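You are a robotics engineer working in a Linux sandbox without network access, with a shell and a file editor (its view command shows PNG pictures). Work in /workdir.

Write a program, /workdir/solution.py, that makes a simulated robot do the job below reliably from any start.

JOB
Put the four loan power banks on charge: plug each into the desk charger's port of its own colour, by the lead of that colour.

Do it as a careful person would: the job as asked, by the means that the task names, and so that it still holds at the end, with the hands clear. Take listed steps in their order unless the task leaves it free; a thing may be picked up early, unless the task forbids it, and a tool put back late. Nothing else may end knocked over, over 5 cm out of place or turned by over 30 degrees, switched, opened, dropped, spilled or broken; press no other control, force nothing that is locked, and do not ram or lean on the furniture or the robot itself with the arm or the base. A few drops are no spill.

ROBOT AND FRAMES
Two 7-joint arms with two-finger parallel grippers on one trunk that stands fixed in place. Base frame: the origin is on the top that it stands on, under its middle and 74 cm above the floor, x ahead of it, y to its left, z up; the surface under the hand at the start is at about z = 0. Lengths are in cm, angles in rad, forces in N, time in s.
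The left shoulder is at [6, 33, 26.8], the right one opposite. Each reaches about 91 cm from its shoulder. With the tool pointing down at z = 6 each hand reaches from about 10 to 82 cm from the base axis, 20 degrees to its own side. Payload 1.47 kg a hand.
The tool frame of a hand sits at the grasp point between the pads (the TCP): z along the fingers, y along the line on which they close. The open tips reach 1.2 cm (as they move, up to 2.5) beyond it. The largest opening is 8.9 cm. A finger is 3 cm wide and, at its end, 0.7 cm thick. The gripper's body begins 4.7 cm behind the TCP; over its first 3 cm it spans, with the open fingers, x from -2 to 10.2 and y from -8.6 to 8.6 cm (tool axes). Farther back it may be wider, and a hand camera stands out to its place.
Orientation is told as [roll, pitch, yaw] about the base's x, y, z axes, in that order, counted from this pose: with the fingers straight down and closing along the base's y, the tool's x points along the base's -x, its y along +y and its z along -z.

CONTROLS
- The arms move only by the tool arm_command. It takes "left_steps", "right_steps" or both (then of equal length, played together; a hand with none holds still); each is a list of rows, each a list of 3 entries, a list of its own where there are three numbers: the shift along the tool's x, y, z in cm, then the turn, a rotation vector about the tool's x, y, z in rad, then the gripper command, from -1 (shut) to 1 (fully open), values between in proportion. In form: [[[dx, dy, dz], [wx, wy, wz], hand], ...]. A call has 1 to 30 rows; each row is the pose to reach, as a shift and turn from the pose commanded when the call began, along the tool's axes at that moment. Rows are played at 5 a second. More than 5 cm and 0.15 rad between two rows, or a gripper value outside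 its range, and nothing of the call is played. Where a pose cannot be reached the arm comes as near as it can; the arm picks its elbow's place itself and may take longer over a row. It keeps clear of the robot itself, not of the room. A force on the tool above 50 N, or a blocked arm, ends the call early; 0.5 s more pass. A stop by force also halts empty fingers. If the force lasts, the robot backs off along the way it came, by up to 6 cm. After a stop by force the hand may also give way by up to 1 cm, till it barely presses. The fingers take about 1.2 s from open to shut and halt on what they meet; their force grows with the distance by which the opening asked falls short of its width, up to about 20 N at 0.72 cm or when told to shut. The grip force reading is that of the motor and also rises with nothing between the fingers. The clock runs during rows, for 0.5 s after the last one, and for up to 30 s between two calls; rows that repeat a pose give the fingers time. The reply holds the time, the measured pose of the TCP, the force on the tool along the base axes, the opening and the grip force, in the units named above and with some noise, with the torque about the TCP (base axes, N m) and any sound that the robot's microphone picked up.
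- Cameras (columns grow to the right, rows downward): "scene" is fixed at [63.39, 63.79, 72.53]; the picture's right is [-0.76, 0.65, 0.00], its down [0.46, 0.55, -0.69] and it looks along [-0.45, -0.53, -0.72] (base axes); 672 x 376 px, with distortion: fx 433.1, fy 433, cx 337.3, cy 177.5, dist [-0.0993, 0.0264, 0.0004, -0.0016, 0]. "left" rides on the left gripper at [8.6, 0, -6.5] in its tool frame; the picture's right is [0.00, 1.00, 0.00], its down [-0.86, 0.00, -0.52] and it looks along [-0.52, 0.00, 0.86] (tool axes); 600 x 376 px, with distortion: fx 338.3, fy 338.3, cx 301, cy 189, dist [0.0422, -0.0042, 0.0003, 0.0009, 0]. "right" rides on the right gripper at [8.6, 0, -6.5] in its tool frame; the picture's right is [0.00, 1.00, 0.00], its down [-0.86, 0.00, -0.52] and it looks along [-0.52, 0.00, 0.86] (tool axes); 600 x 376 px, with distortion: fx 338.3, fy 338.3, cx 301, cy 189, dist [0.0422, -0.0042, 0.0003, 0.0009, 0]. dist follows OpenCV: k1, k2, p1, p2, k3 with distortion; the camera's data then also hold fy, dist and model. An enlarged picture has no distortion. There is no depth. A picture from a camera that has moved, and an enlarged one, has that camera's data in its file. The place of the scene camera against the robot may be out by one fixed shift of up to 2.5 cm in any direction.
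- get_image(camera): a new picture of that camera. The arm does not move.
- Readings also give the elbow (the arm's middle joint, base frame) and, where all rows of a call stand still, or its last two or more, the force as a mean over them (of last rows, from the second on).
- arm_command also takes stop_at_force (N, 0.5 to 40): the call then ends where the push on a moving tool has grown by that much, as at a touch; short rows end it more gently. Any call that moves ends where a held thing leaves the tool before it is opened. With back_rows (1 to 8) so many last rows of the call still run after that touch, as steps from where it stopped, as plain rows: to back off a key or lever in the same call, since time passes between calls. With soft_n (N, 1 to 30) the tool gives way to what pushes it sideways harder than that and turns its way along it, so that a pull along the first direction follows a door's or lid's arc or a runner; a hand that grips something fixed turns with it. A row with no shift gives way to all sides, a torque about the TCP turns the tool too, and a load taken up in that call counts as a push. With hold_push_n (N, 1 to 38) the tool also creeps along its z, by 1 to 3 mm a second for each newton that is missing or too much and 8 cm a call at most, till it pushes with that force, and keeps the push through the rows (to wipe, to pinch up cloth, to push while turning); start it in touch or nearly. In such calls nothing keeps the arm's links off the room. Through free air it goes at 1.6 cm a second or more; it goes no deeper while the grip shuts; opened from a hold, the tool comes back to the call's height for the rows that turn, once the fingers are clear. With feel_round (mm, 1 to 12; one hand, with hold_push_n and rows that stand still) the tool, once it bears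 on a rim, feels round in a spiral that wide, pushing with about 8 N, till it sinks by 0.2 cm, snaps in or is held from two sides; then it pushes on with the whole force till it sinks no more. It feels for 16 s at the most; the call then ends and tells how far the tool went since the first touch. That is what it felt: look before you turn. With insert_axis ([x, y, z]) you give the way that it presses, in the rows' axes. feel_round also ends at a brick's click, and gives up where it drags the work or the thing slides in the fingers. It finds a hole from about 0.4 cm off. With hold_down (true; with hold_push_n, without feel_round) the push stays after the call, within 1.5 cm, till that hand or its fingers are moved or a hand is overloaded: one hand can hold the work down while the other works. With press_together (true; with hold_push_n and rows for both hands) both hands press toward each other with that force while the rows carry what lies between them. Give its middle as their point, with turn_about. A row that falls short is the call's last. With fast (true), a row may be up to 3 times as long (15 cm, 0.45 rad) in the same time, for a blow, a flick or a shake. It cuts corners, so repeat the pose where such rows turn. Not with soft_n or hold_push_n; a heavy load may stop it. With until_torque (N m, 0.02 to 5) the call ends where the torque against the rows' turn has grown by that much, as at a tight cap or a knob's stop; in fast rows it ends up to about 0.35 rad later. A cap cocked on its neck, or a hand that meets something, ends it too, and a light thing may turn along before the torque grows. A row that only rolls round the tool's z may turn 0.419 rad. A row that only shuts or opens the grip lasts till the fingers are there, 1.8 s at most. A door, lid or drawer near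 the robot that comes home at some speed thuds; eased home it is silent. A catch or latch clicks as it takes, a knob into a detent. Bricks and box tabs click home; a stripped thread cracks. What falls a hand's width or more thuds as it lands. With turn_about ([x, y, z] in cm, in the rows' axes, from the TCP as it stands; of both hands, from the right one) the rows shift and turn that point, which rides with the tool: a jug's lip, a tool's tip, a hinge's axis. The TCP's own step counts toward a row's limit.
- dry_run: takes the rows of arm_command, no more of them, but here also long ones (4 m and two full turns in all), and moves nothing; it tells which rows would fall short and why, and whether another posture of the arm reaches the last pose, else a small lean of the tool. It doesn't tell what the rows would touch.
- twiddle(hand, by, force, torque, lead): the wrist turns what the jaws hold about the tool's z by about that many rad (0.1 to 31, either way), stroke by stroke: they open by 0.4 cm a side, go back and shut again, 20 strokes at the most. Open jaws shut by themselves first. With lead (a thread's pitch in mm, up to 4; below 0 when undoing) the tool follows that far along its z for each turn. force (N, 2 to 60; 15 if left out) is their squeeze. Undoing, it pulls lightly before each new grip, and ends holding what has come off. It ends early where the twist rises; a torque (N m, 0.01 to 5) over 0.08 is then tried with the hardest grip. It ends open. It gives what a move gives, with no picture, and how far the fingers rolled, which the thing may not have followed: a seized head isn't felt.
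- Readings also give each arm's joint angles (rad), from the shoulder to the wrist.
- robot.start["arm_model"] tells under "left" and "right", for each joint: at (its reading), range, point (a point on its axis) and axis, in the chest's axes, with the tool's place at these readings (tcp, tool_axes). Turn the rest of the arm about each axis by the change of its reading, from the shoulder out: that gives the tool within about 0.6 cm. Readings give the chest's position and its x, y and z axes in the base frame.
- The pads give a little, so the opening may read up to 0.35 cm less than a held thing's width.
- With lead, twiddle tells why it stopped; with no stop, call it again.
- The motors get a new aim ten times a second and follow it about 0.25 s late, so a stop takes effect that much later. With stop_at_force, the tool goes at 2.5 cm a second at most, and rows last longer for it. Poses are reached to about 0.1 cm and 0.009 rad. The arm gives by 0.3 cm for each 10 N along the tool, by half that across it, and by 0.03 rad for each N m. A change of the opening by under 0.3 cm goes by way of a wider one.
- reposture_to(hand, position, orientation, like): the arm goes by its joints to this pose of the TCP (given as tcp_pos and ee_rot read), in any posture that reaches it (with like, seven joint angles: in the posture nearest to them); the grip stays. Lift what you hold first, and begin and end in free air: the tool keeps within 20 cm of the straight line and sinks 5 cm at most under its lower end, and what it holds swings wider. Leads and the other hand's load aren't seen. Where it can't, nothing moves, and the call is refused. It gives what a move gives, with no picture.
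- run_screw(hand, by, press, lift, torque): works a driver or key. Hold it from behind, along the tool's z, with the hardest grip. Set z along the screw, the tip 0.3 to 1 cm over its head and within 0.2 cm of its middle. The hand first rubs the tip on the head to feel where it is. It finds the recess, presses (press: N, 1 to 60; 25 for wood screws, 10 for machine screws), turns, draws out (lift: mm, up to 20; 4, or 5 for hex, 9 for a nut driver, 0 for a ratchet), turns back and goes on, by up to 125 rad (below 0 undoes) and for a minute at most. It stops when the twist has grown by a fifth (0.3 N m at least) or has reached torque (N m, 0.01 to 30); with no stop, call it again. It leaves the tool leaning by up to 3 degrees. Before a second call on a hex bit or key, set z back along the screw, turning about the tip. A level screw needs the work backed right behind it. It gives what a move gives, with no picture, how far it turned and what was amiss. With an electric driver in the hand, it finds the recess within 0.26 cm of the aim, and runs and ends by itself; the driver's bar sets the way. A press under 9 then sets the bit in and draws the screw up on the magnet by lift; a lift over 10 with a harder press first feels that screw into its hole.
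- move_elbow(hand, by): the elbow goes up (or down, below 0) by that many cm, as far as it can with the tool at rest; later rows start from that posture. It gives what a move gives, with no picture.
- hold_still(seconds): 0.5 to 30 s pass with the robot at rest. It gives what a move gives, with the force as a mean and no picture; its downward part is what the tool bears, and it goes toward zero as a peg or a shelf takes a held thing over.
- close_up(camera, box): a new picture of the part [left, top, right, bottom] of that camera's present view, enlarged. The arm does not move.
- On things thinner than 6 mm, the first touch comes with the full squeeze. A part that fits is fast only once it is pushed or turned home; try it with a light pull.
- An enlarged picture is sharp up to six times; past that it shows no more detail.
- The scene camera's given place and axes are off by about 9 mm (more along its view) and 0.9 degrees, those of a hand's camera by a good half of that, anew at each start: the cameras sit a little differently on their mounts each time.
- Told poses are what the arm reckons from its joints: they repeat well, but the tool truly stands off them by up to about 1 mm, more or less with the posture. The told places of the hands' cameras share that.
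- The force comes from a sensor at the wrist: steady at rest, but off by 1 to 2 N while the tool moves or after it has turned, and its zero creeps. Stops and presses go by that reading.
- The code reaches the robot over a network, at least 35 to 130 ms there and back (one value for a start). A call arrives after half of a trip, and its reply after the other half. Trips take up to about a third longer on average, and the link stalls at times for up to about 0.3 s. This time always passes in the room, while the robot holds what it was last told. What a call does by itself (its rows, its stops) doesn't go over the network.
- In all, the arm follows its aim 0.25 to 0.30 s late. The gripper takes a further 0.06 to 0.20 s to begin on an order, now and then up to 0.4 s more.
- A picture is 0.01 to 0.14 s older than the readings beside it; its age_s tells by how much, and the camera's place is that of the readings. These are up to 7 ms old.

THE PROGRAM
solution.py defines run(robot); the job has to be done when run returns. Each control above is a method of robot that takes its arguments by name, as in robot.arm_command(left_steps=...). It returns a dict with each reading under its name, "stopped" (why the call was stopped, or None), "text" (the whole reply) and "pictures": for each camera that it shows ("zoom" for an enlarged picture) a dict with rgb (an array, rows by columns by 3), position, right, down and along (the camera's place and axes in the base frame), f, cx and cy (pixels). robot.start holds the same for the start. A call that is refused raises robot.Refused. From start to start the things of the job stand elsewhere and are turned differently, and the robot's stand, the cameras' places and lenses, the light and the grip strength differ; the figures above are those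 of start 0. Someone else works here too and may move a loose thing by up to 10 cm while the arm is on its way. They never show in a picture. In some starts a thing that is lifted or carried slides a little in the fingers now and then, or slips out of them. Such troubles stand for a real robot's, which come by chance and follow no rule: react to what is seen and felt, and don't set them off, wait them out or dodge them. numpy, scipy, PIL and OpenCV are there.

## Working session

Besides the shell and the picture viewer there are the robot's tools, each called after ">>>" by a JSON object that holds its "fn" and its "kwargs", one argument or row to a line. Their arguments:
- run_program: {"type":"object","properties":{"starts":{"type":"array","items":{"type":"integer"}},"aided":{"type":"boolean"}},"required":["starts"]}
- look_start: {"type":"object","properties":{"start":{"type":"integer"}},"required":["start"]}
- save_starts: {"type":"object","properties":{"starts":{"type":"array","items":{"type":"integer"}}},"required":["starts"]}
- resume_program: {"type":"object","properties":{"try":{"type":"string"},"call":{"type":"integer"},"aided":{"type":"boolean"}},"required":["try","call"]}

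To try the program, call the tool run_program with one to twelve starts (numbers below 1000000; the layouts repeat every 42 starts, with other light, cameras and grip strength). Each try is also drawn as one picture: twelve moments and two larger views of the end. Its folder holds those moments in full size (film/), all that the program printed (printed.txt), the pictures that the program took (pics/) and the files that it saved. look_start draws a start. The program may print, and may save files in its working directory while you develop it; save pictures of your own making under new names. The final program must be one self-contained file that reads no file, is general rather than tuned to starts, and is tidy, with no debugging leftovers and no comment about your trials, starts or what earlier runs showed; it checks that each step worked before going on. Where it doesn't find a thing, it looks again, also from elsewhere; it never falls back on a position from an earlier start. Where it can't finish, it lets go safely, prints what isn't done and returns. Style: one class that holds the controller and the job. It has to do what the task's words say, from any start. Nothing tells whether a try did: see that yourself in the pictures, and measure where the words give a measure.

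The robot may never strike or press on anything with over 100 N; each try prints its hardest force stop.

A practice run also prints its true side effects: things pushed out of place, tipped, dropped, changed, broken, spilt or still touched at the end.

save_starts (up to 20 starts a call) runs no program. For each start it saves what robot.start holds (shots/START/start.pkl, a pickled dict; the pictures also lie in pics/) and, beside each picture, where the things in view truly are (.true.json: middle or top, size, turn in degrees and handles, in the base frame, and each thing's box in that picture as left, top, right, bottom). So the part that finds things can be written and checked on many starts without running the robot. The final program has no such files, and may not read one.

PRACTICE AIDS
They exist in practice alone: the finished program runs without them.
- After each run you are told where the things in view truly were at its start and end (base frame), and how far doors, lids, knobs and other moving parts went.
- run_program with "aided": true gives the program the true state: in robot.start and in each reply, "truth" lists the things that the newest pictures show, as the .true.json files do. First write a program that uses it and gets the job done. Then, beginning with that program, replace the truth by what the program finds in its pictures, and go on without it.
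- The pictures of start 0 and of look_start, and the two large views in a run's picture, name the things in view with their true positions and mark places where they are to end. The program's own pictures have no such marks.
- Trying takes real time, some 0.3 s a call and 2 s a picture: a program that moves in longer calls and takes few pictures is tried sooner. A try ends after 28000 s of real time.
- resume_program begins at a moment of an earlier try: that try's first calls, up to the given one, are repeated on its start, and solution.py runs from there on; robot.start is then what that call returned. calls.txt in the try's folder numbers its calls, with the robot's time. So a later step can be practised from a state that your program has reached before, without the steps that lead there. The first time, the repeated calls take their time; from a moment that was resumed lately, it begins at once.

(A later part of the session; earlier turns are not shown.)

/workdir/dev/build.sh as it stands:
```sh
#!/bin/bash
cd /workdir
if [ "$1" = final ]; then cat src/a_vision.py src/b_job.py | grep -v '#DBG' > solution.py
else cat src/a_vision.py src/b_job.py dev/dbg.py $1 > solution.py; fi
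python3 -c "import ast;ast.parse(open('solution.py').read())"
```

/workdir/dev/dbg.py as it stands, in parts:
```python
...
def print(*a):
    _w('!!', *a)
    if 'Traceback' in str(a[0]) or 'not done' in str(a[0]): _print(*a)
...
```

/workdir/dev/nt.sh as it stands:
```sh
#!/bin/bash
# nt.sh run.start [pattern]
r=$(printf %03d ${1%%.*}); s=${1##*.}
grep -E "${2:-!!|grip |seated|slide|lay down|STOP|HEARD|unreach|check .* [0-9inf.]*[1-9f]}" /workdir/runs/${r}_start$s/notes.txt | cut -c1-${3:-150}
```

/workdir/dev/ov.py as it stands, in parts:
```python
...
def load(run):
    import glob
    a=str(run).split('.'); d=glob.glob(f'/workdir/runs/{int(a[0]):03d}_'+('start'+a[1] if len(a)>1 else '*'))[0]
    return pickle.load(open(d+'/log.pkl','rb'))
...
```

>>> {"fn": "save_starts", "kwargs": {
  "starts": [400,401,402,403,404,405,406,407,408,409,410,411,412,413,414,415,416,417,418,419]
}}

```text
shots/400: start.pkl, pics/000_scene.true.json, pics/000_right.true.json, pics/000_left.true.json
shots/401: start.pkl, pics/000_scene.true.json, pics/000_right.true.json, pics/000_left.true.json
shots/402: start.pkl, pics/000_scene.true.json, pics/000_right.true.json, pics/000_left.true.json
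shots/403: start.pkl, pics/000_scene.true.json, pics/000_right.true.json, pics/000_left.true.json
shots/404: start.pkl, pics/000_scene.true.json, pics/000_right.true.json, pics/000_left.true.json
shots/405: start.pkl, pics/000_scene.true.json, pics/000_right.true.json, pics/000_left.true.json
shots/406: start.pkl, pics/000_scene.true.json, pics/000_right.true.json, pics/000_left.true.json
shots/407: start.pkl, pics/000_scene.true.json, pics/000_right.true.json, pics/000_left.true.json
shots/408: start.pkl, pics/000_scene.true.json, pics/000_right.true.json, pics/000_left.true.json
shots/409: start.pkl, pics/000_scene.true.json, pics/000_right.true.json, pics/000_left.true.json
shots/410: start.pkl, pics/000_scene.true.json, pics/000_right.true.json, pics/000_left.true.json
shots/411: start.pkl, pics/000_scene.true.json, pics/000_right.true.json, pics/000_left.true.json
shots/412: start.pkl, pics/000_scene.true.json, pics/000_right.true.json, pics/000_left.true.json
shots/413: start.pkl, pics/000_scene.true.json, pics/000_right.true.json, pics/000_left.true.json
shots/414: start.pkl, pics/000_scene.true.json, pics/000_right.true.json, pics/000_left.true.json
shots/415: start.pkl, pics/000_scene.true.json, pics/000_right.true.json, pics/000_left.true.json
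shots/416: start.pkl, pics/000_scene.true.json, pics/000_right.true.json, pics/000_left.true.json
shots/417: start.pkl, pics/000_scene.true.json, pics/000_right.true.json, pics/000_left.true.json
shots/418: start.pkl, pics/000_scene.true.json, pics/000_right.true.json, pics/000_left.true.json
shots/419: start.pkl, pics/000_scene.true.json, pics/000_right.true.json, pics/000_left.true.json
```

>>> {"fn": "save_starts", "kwargs": {
  "starts": [420,421,422,423,424,425,426,427,428,429,430,431,432,433,434,435,436,437,438,439]
}}

```text
shots/420: start.pkl, pics/000_scene.true.json, pics/000_right.true.json, pics/000_left.true.json
shots/421: start.pkl, pics/000_scene.true.json, pics/000_right.true.json, pics/000_left.true.json
shots/422: start.pkl, pics/000_scene.true.json, pics/000_right.true.json, pics/000_left.true.json
shots/423: start.pkl, pics/000_scene.true.json, pics/000_right.true.json, pics/000_left.true.json
shots/424: start.pkl, pics/000_scene.true.json, pics/000_right.true.json, pics/000_left.true.json
shots/425: start.pkl, pics/000_scene.true.json, pics/000_right.true.json, pics/000_left.true.json
shots/426: start.pkl, pics/000_scene.true.json, pics/000_right.true.json, pics/000_left.true.json
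shots/427: start.pkl, pics/000_scene.true.json, pics/000_right.true.json, pics/000_left.true.json
shots/428: start.pkl, pics/000_scene.true.json, pics/000_right.true.json, pics/000_left.true.json
shots/429: start.pkl, pics/000_scene.true.json, pics/000_right.true.json, pics/000_left.true.json
shots/430: start.pkl, pics/000_scene.true.json, pics/000_right.true.json, pics/000_left.true.json
shots/431: start.pkl, pics/000_scene.true.json, pics/000_right.true.json, pics/000_left.true.json
shots/432: start.pkl, pics/000_scene.true.json, pics/000_right.true.json, pics/000_left.true.json
shots/433: start.pkl, pics/000_scene.true.json, pics/000_right.true.json, pics/000_left.true.json
shots/434: start.pkl, pics/000_scene.true.json, pics/000_right.true.json, pics/000_left.true.json
shots/435: start.pkl, pics/000_scene.true.json, pics/000_right.true.json, pics/000_left.true.json
shots/436: start.pkl, pics/000_scene.true.json, pics/000_right.true.json, pics/000_left.true.json
shots/437: start.pkl, pics/000_scene.true.json, pics/000_right.true.json, pics/000_left.true.json
shots/438: start.pkl, pics/000_scene.true.json, pics/000_right.true.json, pics/000_left.true.json
shots/439: start.pkl, pics/000_scene.true.json, pics/000_right.true.json, pics/000_left.true.json
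```

>>> {"fn": "save_starts", "kwargs": {
  "starts": [440,441,442,443,444,445,446,447,448,449,450,451,452,453,454,455,456,457,458,459]
}}

```text
shots/440: start.pkl, pics/000_scene.true.json, pics/000_right.true.json, pics/000_left.true.json
shots/441: start.pkl, pics/000_scene.true.json, pics/000_right.true.json, pics/000_left.true.json
shots/442: start.pkl, pics/000_scene.true.json, pics/000_right.true.json, pics/000_left.true.json
shots/443: start.pkl, pics/000_scene.true.json, pics/000_right.true.json, pics/000_left.true.json
shots/444: start.pkl, pics/000_scene.true.json, pics/000_right.true.json, pics/000_left.true.json
shots/445: start.pkl, pics/000_scene.true.json, pics/000_right.true.json, pics/000_left.true.json
shots/446: start.pkl, pics/000_scene.true.json, pics/000_right.true.json, pics/000_left.true.json
shots/447: start.pkl, pics/000_scene.true.json, pics/000_right.true.json, pics/000_left.true.json
shots/448: start.pkl, pics/000_scene.true.json, pics/000_right.true.json, pics/000_left.true.json
shots/449: start.pkl, pics/000_scene.true.json, pics/000_right.true.json, pics/000_left.true.json
shots/450: start.pkl, pics/000_scene.true.json, pics/000_right.true.json, pics/000_left.true.json
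shots/451: start.pkl, pics/000_scene.true.json, pics/000_right.true.json, pics/000_left.true.json
shots/452: start.pkl, pics/000_scene.true.json, pics/000_right.true.json, pics/000_left.true.json
shots/453: start.pkl, pics/000_scene.true.json, pics/000_right.true.json, pics/000_left.true.json
shots/454: start.pkl, pics/000_scene.true.json, pics/000_right.true.json, pics/000_left.true.json
shots/455: start.pkl, pics/000_scene.true.json, pics/000_right.true.json, pics/000_left.true.json
shots/456: start.pkl, pics/000_scene.true.json, pics/000_right.true.json, pics/000_left.true.json
shots/457: start.pkl, pics/000_scene.true.json, pics/000_right.true.json, pics/000_left.true.json
shots/458: start.pkl, pics/000_scene.true.json, pics/000_right.true.json, pics/000_left.true.json
shots/459: start.pkl, pics/000_scene.true.json, pics/000_right.true.json, pics/000_left.true.json
```

```bash
cd /workdir && cat > dev/screen.py <<'EOF'
"""rank saved starts by camera extremes"""
import pickle,numpy as np,cv2,glob,os
R={}
for d in glob.glob('/workdir/shots/*'):
    s=int(os.path.basename(d))
    if s<200: continue
    S=pickle.load(open(d+'/start.pkl','rb'))
    for h in('left','right'):
        p=S['pictures'][h]; rgb=p['rgb'].astype(np.float32); g=cv2.GaussianBlur(rgb.max(2),(0,0),1.2)
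        desk=np.median(rgb[:280].reshape(-1,3),0)
        hp=rgb[...,1]-cv2.GaussianBlur(rgb[...,1],(0,0),1.5); noise=np.median(np.abs(hp[:280]))*1.48
        gr=lambda s:np.percentile(np.hypot(*np.gradient(cv2.GaussianBlur(rgb[...,1],(0,0),s))),99.7); sharp=gr(0.5)/gr(2.5)
        dark=(g<0.62*desk.max()).astype(np.uint8); dark[:215]=0
        dark=cv2.morphologyEx(dark,cv2.MORPH_OPEN,np.ones((15,5),np.uint8)); tips=[]
        T=np.zeros((60,70),np.float32); cv2.fillPoly(T,[np.array([(34,12),(52,12),(64,45),(58,60),(2,60)])],1)
        for t,(a,b) in((T,(20,260)),(T[:,::-1].copy(),(340,580))):
            m=cv2.matchTemplate(-np.minimum(g[215:,a:b],desk.max()),t,cv2.TM_CCOEFF_NORMED); y,x=np.unravel_index(m.argmax(),m.shape); tips.append(((x+a+35-p['cx'])/p['f'],(y+215+12-p['cy'])/p['f']))
        (x0,y0),(x1,y1)=tips; z=10/(x1-x0)
        R[s,h[0]]=dict(mx=(x0+x1)/2*z,my=(y0+y1)/2*z,mz=z,bright=desk.mean(),rg=np.log(desk[0]/desk[1]),bg=np.log(desk[2]/desk[1]),noise=noise/desk.mean()*100,sharp=sharp,f=p['f'])
for k in next(iter(R.values())):
    v=np.array([r[k] for r in R.values()]); o=sorted(R,key=lambda q:R[q][k])
    print(k,'med %.2f sd %.2f'%(np.median(v),v.std()),' '.join(f'{q[0]}{q[1]}:{R[q][k]:.2f}' for q in o[:3]),'...',' '.join(f'{q[0]}{q[1]}:{R[q][k]:.2f}' for q in o[-3:]))
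EOF
python3 dev/screen.py
```

```text
mx med -0.04 sd 0.33 427r:-0.91 334r:-0.89 396r:-0.89 ... 428r:0.79 381r:0.85 360l:1.01
my med 2.08 sd 0.33 449l:1.34 421l:1.38 355r:1.39 ... 379r:2.97 357l:2.99 327r:3.07
mz med 9.86 sd 0.55 311l:8.63 375r:8.65 443l:8.67 ... 342r:11.06 373r:11.09 376l:11.09
bright med 75.83 sd 9.37 345l:44.67 403l:56.67 408r:57.00 ... 439r:102.33 326l:103.33 309r:103.33
rg med 0.11 sd 0.04 373r:-0.03 421r:-0.01 403r:0.00 ... 444l:0.23 437l:0.25 361l:0.25
bg med -0.19 sd 0.04 308r:-0.33 700009r:-0.30 387r:-0.29 ... 353l:-0.09 312l:-0.08 369l:-0.08
noise med 1.86 sd 0.70 300r:0.94 700000l:0.99 438l:1.02 ... 404r:3.99 388r:4.04 369r:4.31
sharp med 2.47 sd 0.32 315r:1.65 322r:1.68 389r:1.87 ... 377l:3.22 355l:3.52 379r:4.23
f med 338.30 sd 0.00 443l:338.30 443r:338.30 700012l:338.30 ... 402r:338.30 431l:338.30 431r:338.30
```

```bash
cd /workdir && dev/build.sh && cp -r src src_028
```

```text
(no output)
```

>>> {"fn": "run_program", "kwargs": {
  "starts": [427,360,449,327,311,373,345,48302,361,308,369,315],
  "aided": true
}}

```text
start 427: the program ran to its end; ended at 444 s after 361 calls; force stops 0; side effects: none; picture: runs/037_start427/film.png
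truly, at the start (base frame, cm): blue charging lead middle [34.0, 35.8, 0.2]; wide blue plug middle [43.3, 43.4, 0.5], turned -65.0 degrees; small blue plug middle [45.6, 37.9, 0.4], turned -65.0 degrees; red charging lead middle [32.1, -1.5, 0.2]; wide red plug middle [25.2, 8.2, 0.5], turned 21.0 degrees; small red plug middle [30.9, 10.2, 0.4], turned 21.0 degrees; yellow charging lead middle [11.5, -3.2, 0.2]; wide yellow plug middle [20.8, -10.6, 0.5], turned -143.0 degrees; small yellow plug middle [15.9, -14.1, 0.4], turned -143.0 degrees; green charging lead middle [28.0, -50.0, 0.2]; wide green plug middle [39.8, -48.0, 0.5], turned -95.0 degrees; small green plug middle [39.1, -54.0, 0.4], turned -95.0 degrees
truly, at the end (base frame, cm): blue charging lead middle [30.2, -15.0, 1.7]; wide blue plug middle [41.8, -10.2, 4.1], turned -90.0 degrees; small blue plug middle [41.6, -19.5, 4.2], turned -90.0 degrees; red charging lead middle [33.6, 4.6, 2.6]; wide red plug middle [41.8, -3.3, 4.2], turned -90.0 degrees; small red plug middle [41.6, 18.5, 4.2], turned -90.0 degrees; yellow charging lead middle [32.6, 6.4, 2.1]; wide yellow plug middle [41.8, 0.1, 4.2], turned -90.0 degrees; small yellow plug middle [41.6, 9.5, 4.2], turned -90.0 degrees; green charging lead middle [30.7, -17.5, 1.6]; wide green plug middle [41.8, -6.7, 4.2], turned -90.0 degrees; small green plug middle [41.6, -28.5, 4.2], turned -90.0 degrees
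seated 8 real 731 cpu 18

start 360: the program ran to its end; ended at 448 s after 353 calls; force stops 0; side effects: none; picture: runs/037_start360/film.png
truly, at the start (base frame, cm): blue charging lead middle [30.6, 39.0, 0.2]; wide blue plug middle [38.0, 48.3, 0.5], turned -53.0 degrees; small blue plug middle [41.5, 43.4, 0.4], turned -53.0 degrees; red charging lead middle [31.2, 3.8, 0.3]; wide red plug middle [32.9, 15.6, 0.5], turned -26.0 degrees; small red plug middle [38.4, 13.1, 0.4], turned -22.0 degrees; yellow charging lead middle [24.8, 1.7, 0.3]; wide yellow plug middle [29.9, -9.2, 0.5], turned -165.0 degrees; small yellow plug middle [24.0, -10.1, 0.4], turned -169.0 degrees; green charging lead middle [20.5, -49.4, 0.2]; wide green plug middle [28.2, -40.2, 0.5], turned -54.0 degrees; small green plug middle [31.5, -45.2, 0.4], turned -54.0 degrees
truly, at the end (base frame, cm): blue charging lead middle [30.2, -9.9, 1.8]; wide blue plug middle [41.8, -5.2, 4.2], turned -90.0 degrees; small blue plug middle [41.6, -14.5, 4.2], turned -90.0 degrees; red charging lead middle [35.6, 11.4, 2.6]; wide red plug middle [41.8, 1.7, 4.2], turned -90.0 degrees; small red plug middle [41.6, 23.5, 4.2], turned -90.0 degrees; yellow charging lead middle [33.7, 13.4, 2.1]; wide yellow plug middle [41.8, 5.1, 4.2], turned -90.0 degrees; small yellow plug middle [41.6, 14.5, 4.2], turned -90.0 degrees; green charging lead middle [30.7, -12.5, 1.6]; wide green plug middle [41.8, -1.7, 4.2], turned -90.0 degrees; small green plug middle [41.6, -23.5, 4.2], turned -90.0 degrees
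seated 8 real 740 cpu 17

start 449: the program ran to its end; ended at 564 s after 449 calls; force stops 0; side effects: none; picture: runs/037_start449/film.png
truly, at the start (base frame, cm): blue charging lead middle [42.0, 36.7, 0.2]; wide blue plug middle [49.7, 45.9, 0.5], turned -55.0 degrees; small blue plug middle [53.0, 40.9, 0.4], turned -55.0 degrees; red charging lead middle [33.2, -2.4, 0.2]; wide red plug middle [34.1, 9.5, 0.5], turned -19.0 degrees; small red plug middle [39.7, 7.4, 0.4], turned -19.0 degrees; yellow charging lead middle [36.3, -15.6, 0.2]; wide yellow plug middle [38.7, -27.9, 0.5], turned 176.0 degrees; small yellow plug middle [32.7, -27.3, 0.4], turned 176.0 degrees; green charging lead middle [33.2, -39.2, 0.2]; wide green plug middle [44.3, -43.5, 0.5], turned -126.0 degrees; small green plug middle [40.7, -48.3, 0.4], turned -126.0 degrees
truly, at the end (base frame, cm): blue charging lead middle [30.3, -10.2, 1.8]; wide blue plug middle [41.8, -5.1, 4.2], turned -90.0 degrees; red charging lead middle [34.1, 10.3, 2.7]; wide red plug middle [41.8, 1.7, 4.2], turned -90.0 degrees; small red plug middle [41.5, 23.5, 4.2], turned -91.0 degrees; yellow charging lead middle [31.7, 10.5, 2.0]; wide yellow plug middle [41.8, 5.1, 4.2], turned -90.0 degrees; small yellow plug middle [41.6, 14.5, 4.1], turned -90.0 degrees; green charging lead middle [30.7, -12.6, 1.6]; wide green plug middle [41.8, -1.7, 4.2], turned -90.0 degrees; small green plug middle [41.6, -23.5, 4.2], turned -90.0 degrees
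seated 8 real 897 cpu 21

start 327: the program ran to its end; ended at 72 s after 74 calls; force stops 0; side effects: none; picture: runs/037_start327/film.png
truly, at the start (base frame, cm): blue charging lead middle [38.4, 44.2, 0.2]; wide blue plug middle [49.9, 41.2, 0.5], turned -119.0 degrees; small blue plug middle [46.9, 36.1, 0.4], turned -119.0 degrees; red charging lead middle [32.8, 12.6, 0.2]; wide red plug middle [33.9, 24.5, 0.5], turned -20.0 degrees; small red plug middle [39.5, 22.3, 0.4], turned -20.0 degrees; yellow charging lead middle [36.1, -2.9, 0.2]; wide yellow plug middle [40.2, -14.8, 0.5], turned 174.0 degrees; small yellow plug middle [34.2, -13.9, 0.4], turned 174.0 degrees; green charging lead middle [31.2, -46.9, 0.2]; wide green plug middle [41.7, -41.1, 0.5], turned -76.0 degrees; small green plug middle [43.0, -46.9, 0.4], turned -76.0 degrees
truly, at the end (base frame, cm): blue charging lead middle [38.4, 44.2, 0.2]; wide blue plug middle [49.9, 41.2, 0.5], turned -119.0 degrees; small blue plug middle [46.9, 36.1, 0.4], turned -119.0 degrees; red charging lead middle [32.8, 12.6, 0.2]; wide red plug middle [33.9, 24.5, 0.5], turned -20.0 degrees; small red plug middle [39.5, 22.3, 0.4], turned -20.0 degrees; yellow charging lead middle [36.1, -2.9, 0.2]; wide yellow plug middle [40.2, -14.8, 0.5], turned 174.0 degrees; small yellow plug middle [34.2, -13.9, 0.4], turned 174.0 degrees; green charging lead middle [31.2, -46.9, 0.2]; wide green plug middle [41.7, -41.1, 0.5], turned -76.0 degrees; small green plug middle [43.0, -46.9, 0.4], turned -76.0 degrees
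not done: the wide red plug is not in its port
not done: the small red plug is not in its port
not done: the wide yellow plug is not in its port
not done: the small yellow plug is not in its port
not done: the wide green plug is not in its port
not done: the small green plug is not in its port
not done: the wide blue plug is not in its port
not done: the small blue plug is not in its port
seated 0 real 116 cpu 2

start 311: the program ran to its end; ended at 392 s after 325 calls; force stops 0; side effects: none; picture: runs/037_start311/film.png
truly, at the start (base frame, cm): blue charging lead middle [36.3, 44.5, 0.2]; wide blue plug middle [48.2, 43.4, 0.5], turned -110.0 degrees; small blue plug middle [46.0, 37.8, 0.4], turned -110.0 degrees; red charging lead middle [23.8, 11.4, 0.2]; wide red plug middle [27.6, 22.7, 0.5], turned -33.0 degrees; small red plug middle [32.5, 19.4, 0.4], turned -33.0 degrees; yellow charging lead middle [29.8, -9.5, 0.2]; wide yellow plug middle [26.3, -21.0, 0.5], turned 148.0 degrees; small yellow plug middle [21.2, -17.7, 0.4], turned 148.0 degrees; green charging lead middle [26.5, -38.4, 0.2]; wide green plug middle [38.3, -40.5, 0.5], turned -115.0 degrees; small green plug middle [35.7, -45.8, 0.4], turned -115.0 degrees
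truly, at the end (base frame, cm): blue charging lead middle [30.3, -10.2, 1.8]; wide blue plug middle [41.8, -5.1, 4.2], turned -90.0 degrees; small blue plug middle [41.6, -14.5, 4.2], turned -90.0 degrees; red charging lead middle [34.8, 9.4, 2.4]; wide red plug middle [41.8, 1.7, 4.2], turned -90.0 degrees; small red plug middle [41.6, 23.5, 4.2], turned -90.0 degrees; yellow charging lead middle [32.5, 11.1, 2.1]; wide yellow plug middle [41.8, 5.1, 4.2], turned -90.0 degrees; small yellow plug middle [41.6, 14.5, 4.2], turned -90.0 degrees; green charging lead middle [30.7, -12.6, 1.6]; wide green plug middle [41.8, -1.7, 4.2], turned -90.0 degrees; small green plug middle [41.6, -23.5, 4.2], turned -90.0 degrees
seated 8 real 662 cpu 16

start 373: the program ran to its end; ended at 425 s after 339 calls; force stops 0; side effects: none; picture: runs/037_start373/film.png
truly, at the start (base frame, cm): blue charging lead middle [21.8, 46.5, 0.2]; wide blue plug middle [31.8, 53.1, 0.5], turned -71.0 degrees; small blue plug middle [33.6, 47.4, 0.4], turned -71.0 degrees; red charging lead middle [39.6, 26.8, 2.5]; wide red plug middle [32.9, 35.8, 0.5], turned 39.0 degrees; small red plug middle [37.7, 39.4, 0.4], turned 39.0 degrees; yellow charging lead middle [29.6, 12.3, 0.2]; wide yellow plug middle [33.7, 1.0, 0.5], turned -175.0 degrees; small yellow plug middle [27.7, 0.7, 0.4], turned -175.0 degrees; green charging lead middle [21.9, -22.7, 0.2]; wide green plug middle [32.5, -17.2, 0.5], turned -77.0 degrees; small green plug middle [33.7, -23.1, 0.4], turned -77.0 degrees
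truly, at the end (base frame, cm): blue charging lead middle [30.3, -0.1, 1.8]; wide blue plug middle [41.8, 4.9, 4.2], turned -90.0 degrees; small blue plug middle [41.6, -4.5, 4.2], turned -90.0 degrees; red charging lead middle [34.1, 20.0, 2.1]; wide red plug middle [41.8, 11.7, 4.2], turned -90.0 degrees; small red plug middle [41.6, 33.5, 4.2], turned 90.0 degrees; yellow charging lead middle [32.6, 20.4, 1.7]; wide yellow plug middle [41.6, 15.1, 4.2], turned -90.0 degrees; small yellow plug middle [41.6, 24.5, 4.2], turned -90.0 degrees; green charging lead middle [30.7, -2.4, 1.7]; wide green plug middle [41.8, 8.3, 4.2], turned -90.0 degrees; small green plug middle [41.6, -13.5, 4.2], turned -90.0 degrees
seated 8 real 712 cpu 15

start 345: the program ran to its end; ended at 491 s after 388 calls; force stops 0; side effects: none; picture: runs/037_start345/film.png
truly, at the start (base frame, cm): blue charging lead middle [42.2, 36.4, 0.2]; wide blue plug middle [52.4, 42.0, 0.5], turned -70.0 degrees; small blue plug middle [54.4, 36.3, 0.4], turned -70.0 degrees; red charging lead middle [34.0, -2.5, 0.2]; wide red plug middle [30.8, 5.6, 0.5], turned 35.0 degrees; small red plug middle [35.8, 9.0, 0.4], turned 35.0 degrees; yellow charging lead middle [36.8, -14.3, 0.2]; wide yellow plug middle [37.4, -27.0, 0.5], turned 147.0 degrees; small yellow plug middle [32.4, -23.7, 0.4], turned 147.0 degrees; green charging lead middle [33.0, -37.3, 0.2]; wide green plug middle [43.8, -32.1, 0.5], turned -79.0 degrees; small green plug middle [44.7, -38.0, 0.4], turned -79.0 degrees
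truly, at the end (base frame, cm): blue charging lead middle [30.2, -9.2, 1.8]; wide blue plug middle [41.7, -5.1, 4.2], turned -90.0 degrees; small blue plug middle [41.6, -14.5, 4.2], turned -90.0 degrees; red charging lead middle [35.4, 10.1, 2.6]; wide red plug middle [41.8, 1.7, 4.2], turned -90.0 degrees; small red plug middle [41.6, 23.5, 4.2], turned -90.0 degrees; yellow charging lead middle [32.6, 9.6, 1.9]; wide yellow plug middle [41.8, 5.1, 4.2], turned -90.0 degrees; small yellow plug middle [41.6, 14.5, 4.2], turned -90.0 degrees; green charging lead middle [30.7, -12.4, 1.7]; wide green plug middle [41.8, -1.7, 4.2], turned -90.0 degrees; small green plug middle [41.6, -23.5, 4.2], turned -90.0 degrees
seated 8 real 807 cpu 19

start 48302: the program ran to its end; ended at 452 s after 383 calls; force stops 0; side effects: none; picture: runs/037_start48302/film.png
truly, at the start (base frame, cm): blue charging lead middle [30.9, 29.3, 0.2]; wide blue plug middle [38.2, 38.8, 0.5], turned -52.0 degrees; small blue plug middle [41.7, 34.0, 0.4], turned -52.0 degrees; red charging lead middle [33.1, 14.6, 0.2]; wide red plug middle [32.2, 26.4, 0.5], turned -10.0 degrees; small red plug middle [38.1, 25.4, 0.4], turned -10.0 degrees; yellow charging lead middle [33.2, -12.8, 0.2]; wide yellow plug middle [37.2, -24.1, 0.5], turned -175.0 degrees; small yellow plug middle [31.2, -24.4, 0.4], turned -175.0 degrees; green charging lead middle [22.5, -49.1, 0.2]; wide green plug middle [31.4, -41.1, 0.5], turned -63.0 degrees; small green plug middle [34.0, -46.5, 0.4], turned -63.0 degrees
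truly, at the end (base frame, cm): blue charging lead middle [30.2, -9.8, 1.8]; wide blue plug middle [41.8, -5.1, 4.2], turned -90.0 degrees; small blue plug middle [41.6, -14.5, 4.2], turned -90.0 degrees; red charging lead middle [36.8, 14.9, 4.1]; wide red plug middle [41.8, 1.7, 4.2], turned -92.0 degrees; small red plug middle [41.6, 23.5, 4.2], turned -90.0 degrees; yellow charging lead middle [32.5, 11.4, 2.0]; wide yellow plug middle [41.8, 5.1, 4.2], turned -90.0 degrees; small yellow plug middle [41.5, 14.5, 4.2], turned -89.0 degrees; green charging lead middle [30.7, -12.6, 1.7]; wide green plug middle [41.8, -1.7, 4.2], turned -90.0 degrees; small green plug middle [41.6, -23.5, 4.2], turned -90.0 degrees
seated 8 real 836 cpu 16

start 361: the program ran to its end; ended at 383 s after 330 calls; force stops 0; side effects: none; picture: runs/037_start361/film.png
truly, at the start (base frame, cm): blue charging lead middle [29.5, 39.1, 0.2]; wide blue plug middle [39.3, 46.1, 0.5], turned -69.0 degrees; small blue plug middle [41.3, 40.4, 0.4], turned -69.0 degrees; red charging lead middle [26.1, 10.5, 0.3]; wide red plug middle [25.9, 22.5, 0.5], turned -13.0 degrees; small red plug middle [31.7, 21.0, 0.4], turned -13.0 degrees; yellow charging lead middle [31.2, 4.6, 0.3]; wide yellow plug middle [32.2, -7.4, 0.5], turned 170.0 degrees; small yellow plug middle [26.3, -6.2, 0.4], turned 170.0 degrees; green charging lead middle [26.3, -27.5, 0.2]; wide green plug middle [38.0, -30.0, 0.5], turned -117.0 degrees; small green plug middle [35.1, -35.3, 0.4], turned -117.0 degrees
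truly, at the end (base frame, cm): blue charging lead middle [30.3, -10.1, 1.8]; wide blue plug middle [41.8, -5.1, 4.2], turned -90.0 degrees; small blue plug middle [41.6, -14.5, 4.2], turned -90.0 degrees; red charging lead middle [34.7, 9.0, 2.4]; wide red plug middle [41.8, 1.7, 4.2], turned -90.0 degrees; small red plug middle [41.6, 23.5, 4.2], turned -90.0 degrees; yellow charging lead middle [33.5, 12.4, 2.0]; wide yellow plug middle [41.8, 5.1, 4.2], turned -90.0 degrees; small yellow plug middle [41.6, 14.5, 4.2], turned -90.0 degrees; green charging lead middle [30.7, -12.4, 1.7]; wide green plug middle [41.8, -1.7, 4.2], turned -90.0 degrees; small green plug middle [41.6, -23.5, 4.2], turned -90.0 degrees
seated 8 real 653 cpu 16

start 308: the program ran to its end; ended at 432 s after 354 calls; force stops 0; side effects: none; picture: runs/037_start308/film.png
truly, at the start (base frame, cm): blue charging lead middle [25.3, 35.3, 0.2]; wide blue plug middle [36.9, 32.2, 0.5], turned -120.0 degrees; small blue plug middle [33.8, 27.0, 0.4], turned -120.0 degrees; red charging lead middle [25.9, -1.2, 0.2]; wide red plug middle [27.3, 10.7, 0.5], turned -25.0 degrees; small red plug middle [33.0, 8.4, 0.4], turned -21.0 degrees; yellow charging lead middle [28.5, -1.0, 0.3]; wide yellow plug middle [31.5, -12.7, 0.5], turned 176.0 degrees; small yellow plug middle [25.5, -12.4, 0.5], turned -179.0 degrees; green charging lead middle [20.6, -48.5, 0.2]; wide green plug middle [30.3, -41.4, 0.5], turned -68.0 degrees; small green plug middle [32.3, -47.1, 0.4], turned -68.0 degrees
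truly, at the end (base frame, cm): blue charging lead middle [30.3, -10.2, 1.8]; wide blue plug middle [41.8, -5.1, 4.2], turned -90.0 degrees; small blue plug middle [41.6, -14.5, 4.2], turned -90.0 degrees; red charging lead middle [34.9, 9.9, 1.9]; wide red plug middle [41.8, 1.7, 4.2], turned -90.0 degrees; small red plug middle [41.6, 23.5, 4.2], turned -90.0 degrees; yellow charging lead middle [32.2, 9.9, 2.5]; wide yellow plug middle [41.8, 5.1, 4.2], turned -90.0 degrees; small yellow plug middle [41.6, 14.5, 4.2], turned -90.0 degrees; green charging lead middle [30.7, -12.5, 1.6]; wide green plug middle [41.8, -1.7, 4.2], turned -90.0 degrees; small green plug middle [41.6, -23.5, 4.2], turned -90.0 degrees
seated 8 real 716 cpu 18

start 369: the program ran to its end; ended at 492 s after 375 calls; force stops 0; side effects: none; picture: runs/037_start369/film.png
truly, at the start (base frame, cm): blue charging lead middle [38.4, 44.2, 0.2]; wide blue plug middle [49.9, 41.2, 0.5], turned -119.0 degrees; small blue plug middle [46.9, 36.1, 0.4], turned -119.0 degrees; red charging lead middle [32.8, 12.6, 0.2]; wide red plug middle [33.9, 24.5, 0.5], turned -20.0 degrees; small red plug middle [39.5, 22.3, 0.4], turned -20.0 degrees; yellow charging lead middle [36.1, -2.9, 0.2]; wide yellow plug middle [40.2, -14.8, 0.5], turned 174.0 degrees; small yellow plug middle [34.2, -13.9, 0.4], turned 174.0 degrees; green charging lead middle [31.2, -46.9, 0.2]; wide green plug middle [41.7, -41.1, 0.5], turned -76.0 degrees; small green plug middle [43.0, -46.9, 0.4], turned -76.0 degrees
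truly, at the end (base frame, cm): blue charging lead middle [30.3, -10.2, 1.8]; wide blue plug middle [41.8, -5.1, 4.2], turned -90.0 degrees; small blue plug middle [41.6, -14.5, 4.2], turned -90.0 degrees; red charging lead middle [35.6, 11.4, 2.7]; wide red plug middle [41.8, 1.7, 4.2], turned -90.0 degrees; small red plug middle [41.6, 23.5, 4.2], turned -90.0 degrees; yellow charging lead middle [34.4, 13.8, 1.9]; wide yellow plug middle [41.8, 5.1, 4.2], turned -90.0 degrees; small yellow plug middle [41.6, 14.5, 4.2], turned -90.0 degrees; green charging lead middle [30.7, -12.5, 1.7]; wide green plug middle [41.8, -1.7, 4.2], turned -90.0 degrees; small green plug middle [41.6, -23.5, 4.2], turned -90.0 degrees
seated 8 real 787 cpu 19

start 315: the program ran to its end; ended at 467 s after 363 calls; force stops 0; side effects: none; picture: runs/037_start315/film.png
truly, at the start (base frame, cm): blue charging lead middle [44.4, 49.2, 0.2]; wide blue plug middle [55.3, 54.1, 0.5], turned -80.0 degrees; small blue plug middle [56.1, 48.1, 0.4], turned -80.0 degrees; red charging lead middle [34.6, 14.4, 0.2]; wide red plug middle [28.8, 24.9, 0.5], turned 14.0 degrees; small red plug middle [34.7, 26.2, 0.4], turned 14.0 degrees; yellow charging lead middle [34.3, 7.2, 0.4]; wide yellow plug middle [39.2, 0.6, 0.5], turned 149.0 degrees; small yellow plug middle [34.1, 3.8, 0.4], turned 149.0 degrees; green charging lead middle [33.0, -23.0, 0.2]; wide green plug middle [44.5, -26.5, 0.5], turned -122.0 degrees; small green plug middle [41.2, -31.5, 0.4], turned -122.0 degrees
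truly, at the end (base frame, cm): blue charging lead middle [30.3, -0.3, 1.8]; wide blue plug middle [41.8, 4.9, 4.2], turned -90.0 degrees; small blue plug middle [41.6, -4.5, 4.2], turned -90.0 degrees; red charging lead middle [34.0, 19.9, 2.4]; wide red plug middle [41.8, 11.7, 4.2], turned -91.0 degrees; small red plug middle [41.6, 33.5, 4.2], turned -90.0 degrees; yellow charging lead middle [35.7, 18.2, 2.7]; wide yellow plug middle [41.8, 15.1, 4.2], turned -90.0 degrees; small yellow plug middle [41.6, 24.5, 4.2], turned -90.0 degrees; green charging lead middle [30.7, -2.5, 1.6]; wide green plug middle [41.8, 8.3, 4.2], turned -90.0 degrees; small green plug middle [41.6, -13.5, 4.1], turned -90.0 degrees
seated 8 real 767 cpu 17
```

```bash
cd /workdir && ls && dev/nt.sh 37.327 "!!|calib" 300 | head -50; wc -l src/*.py
```

```text
dev
pics
runs
shots
solution.py
src
src_016
src_017
src_021
src_023
src_024
src_025
src_026
src_028
start0
v
[25 24s] !! survey failed: the right camera could not be calibrated on the charger
[49 47s] !! survey failed: the right camera could not be calibrated on the charger
[73 70s] !! survey failed: the right camera could not be calibrated on the charger
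[74 72s] !! not done: the wide red plug is not in its port
[74 72s] !! not done: the small red plug is not in its port
[74 72s] !! not done: the wide yellow plug is not in its port
[74 72s] !! not done: the small yellow plug is not in its port
[74 72s] !! not done: the wide green plug is not in its port
[74 72s] !! not done: the small green plug is not in its port
[74 72s] !! not done: the wide blue plug is not in its port
[74 72s] !! not done: the small blue plug is not in its port
  542 src/a_vision.py
 1027 src/b_job.py
 1569 total
```

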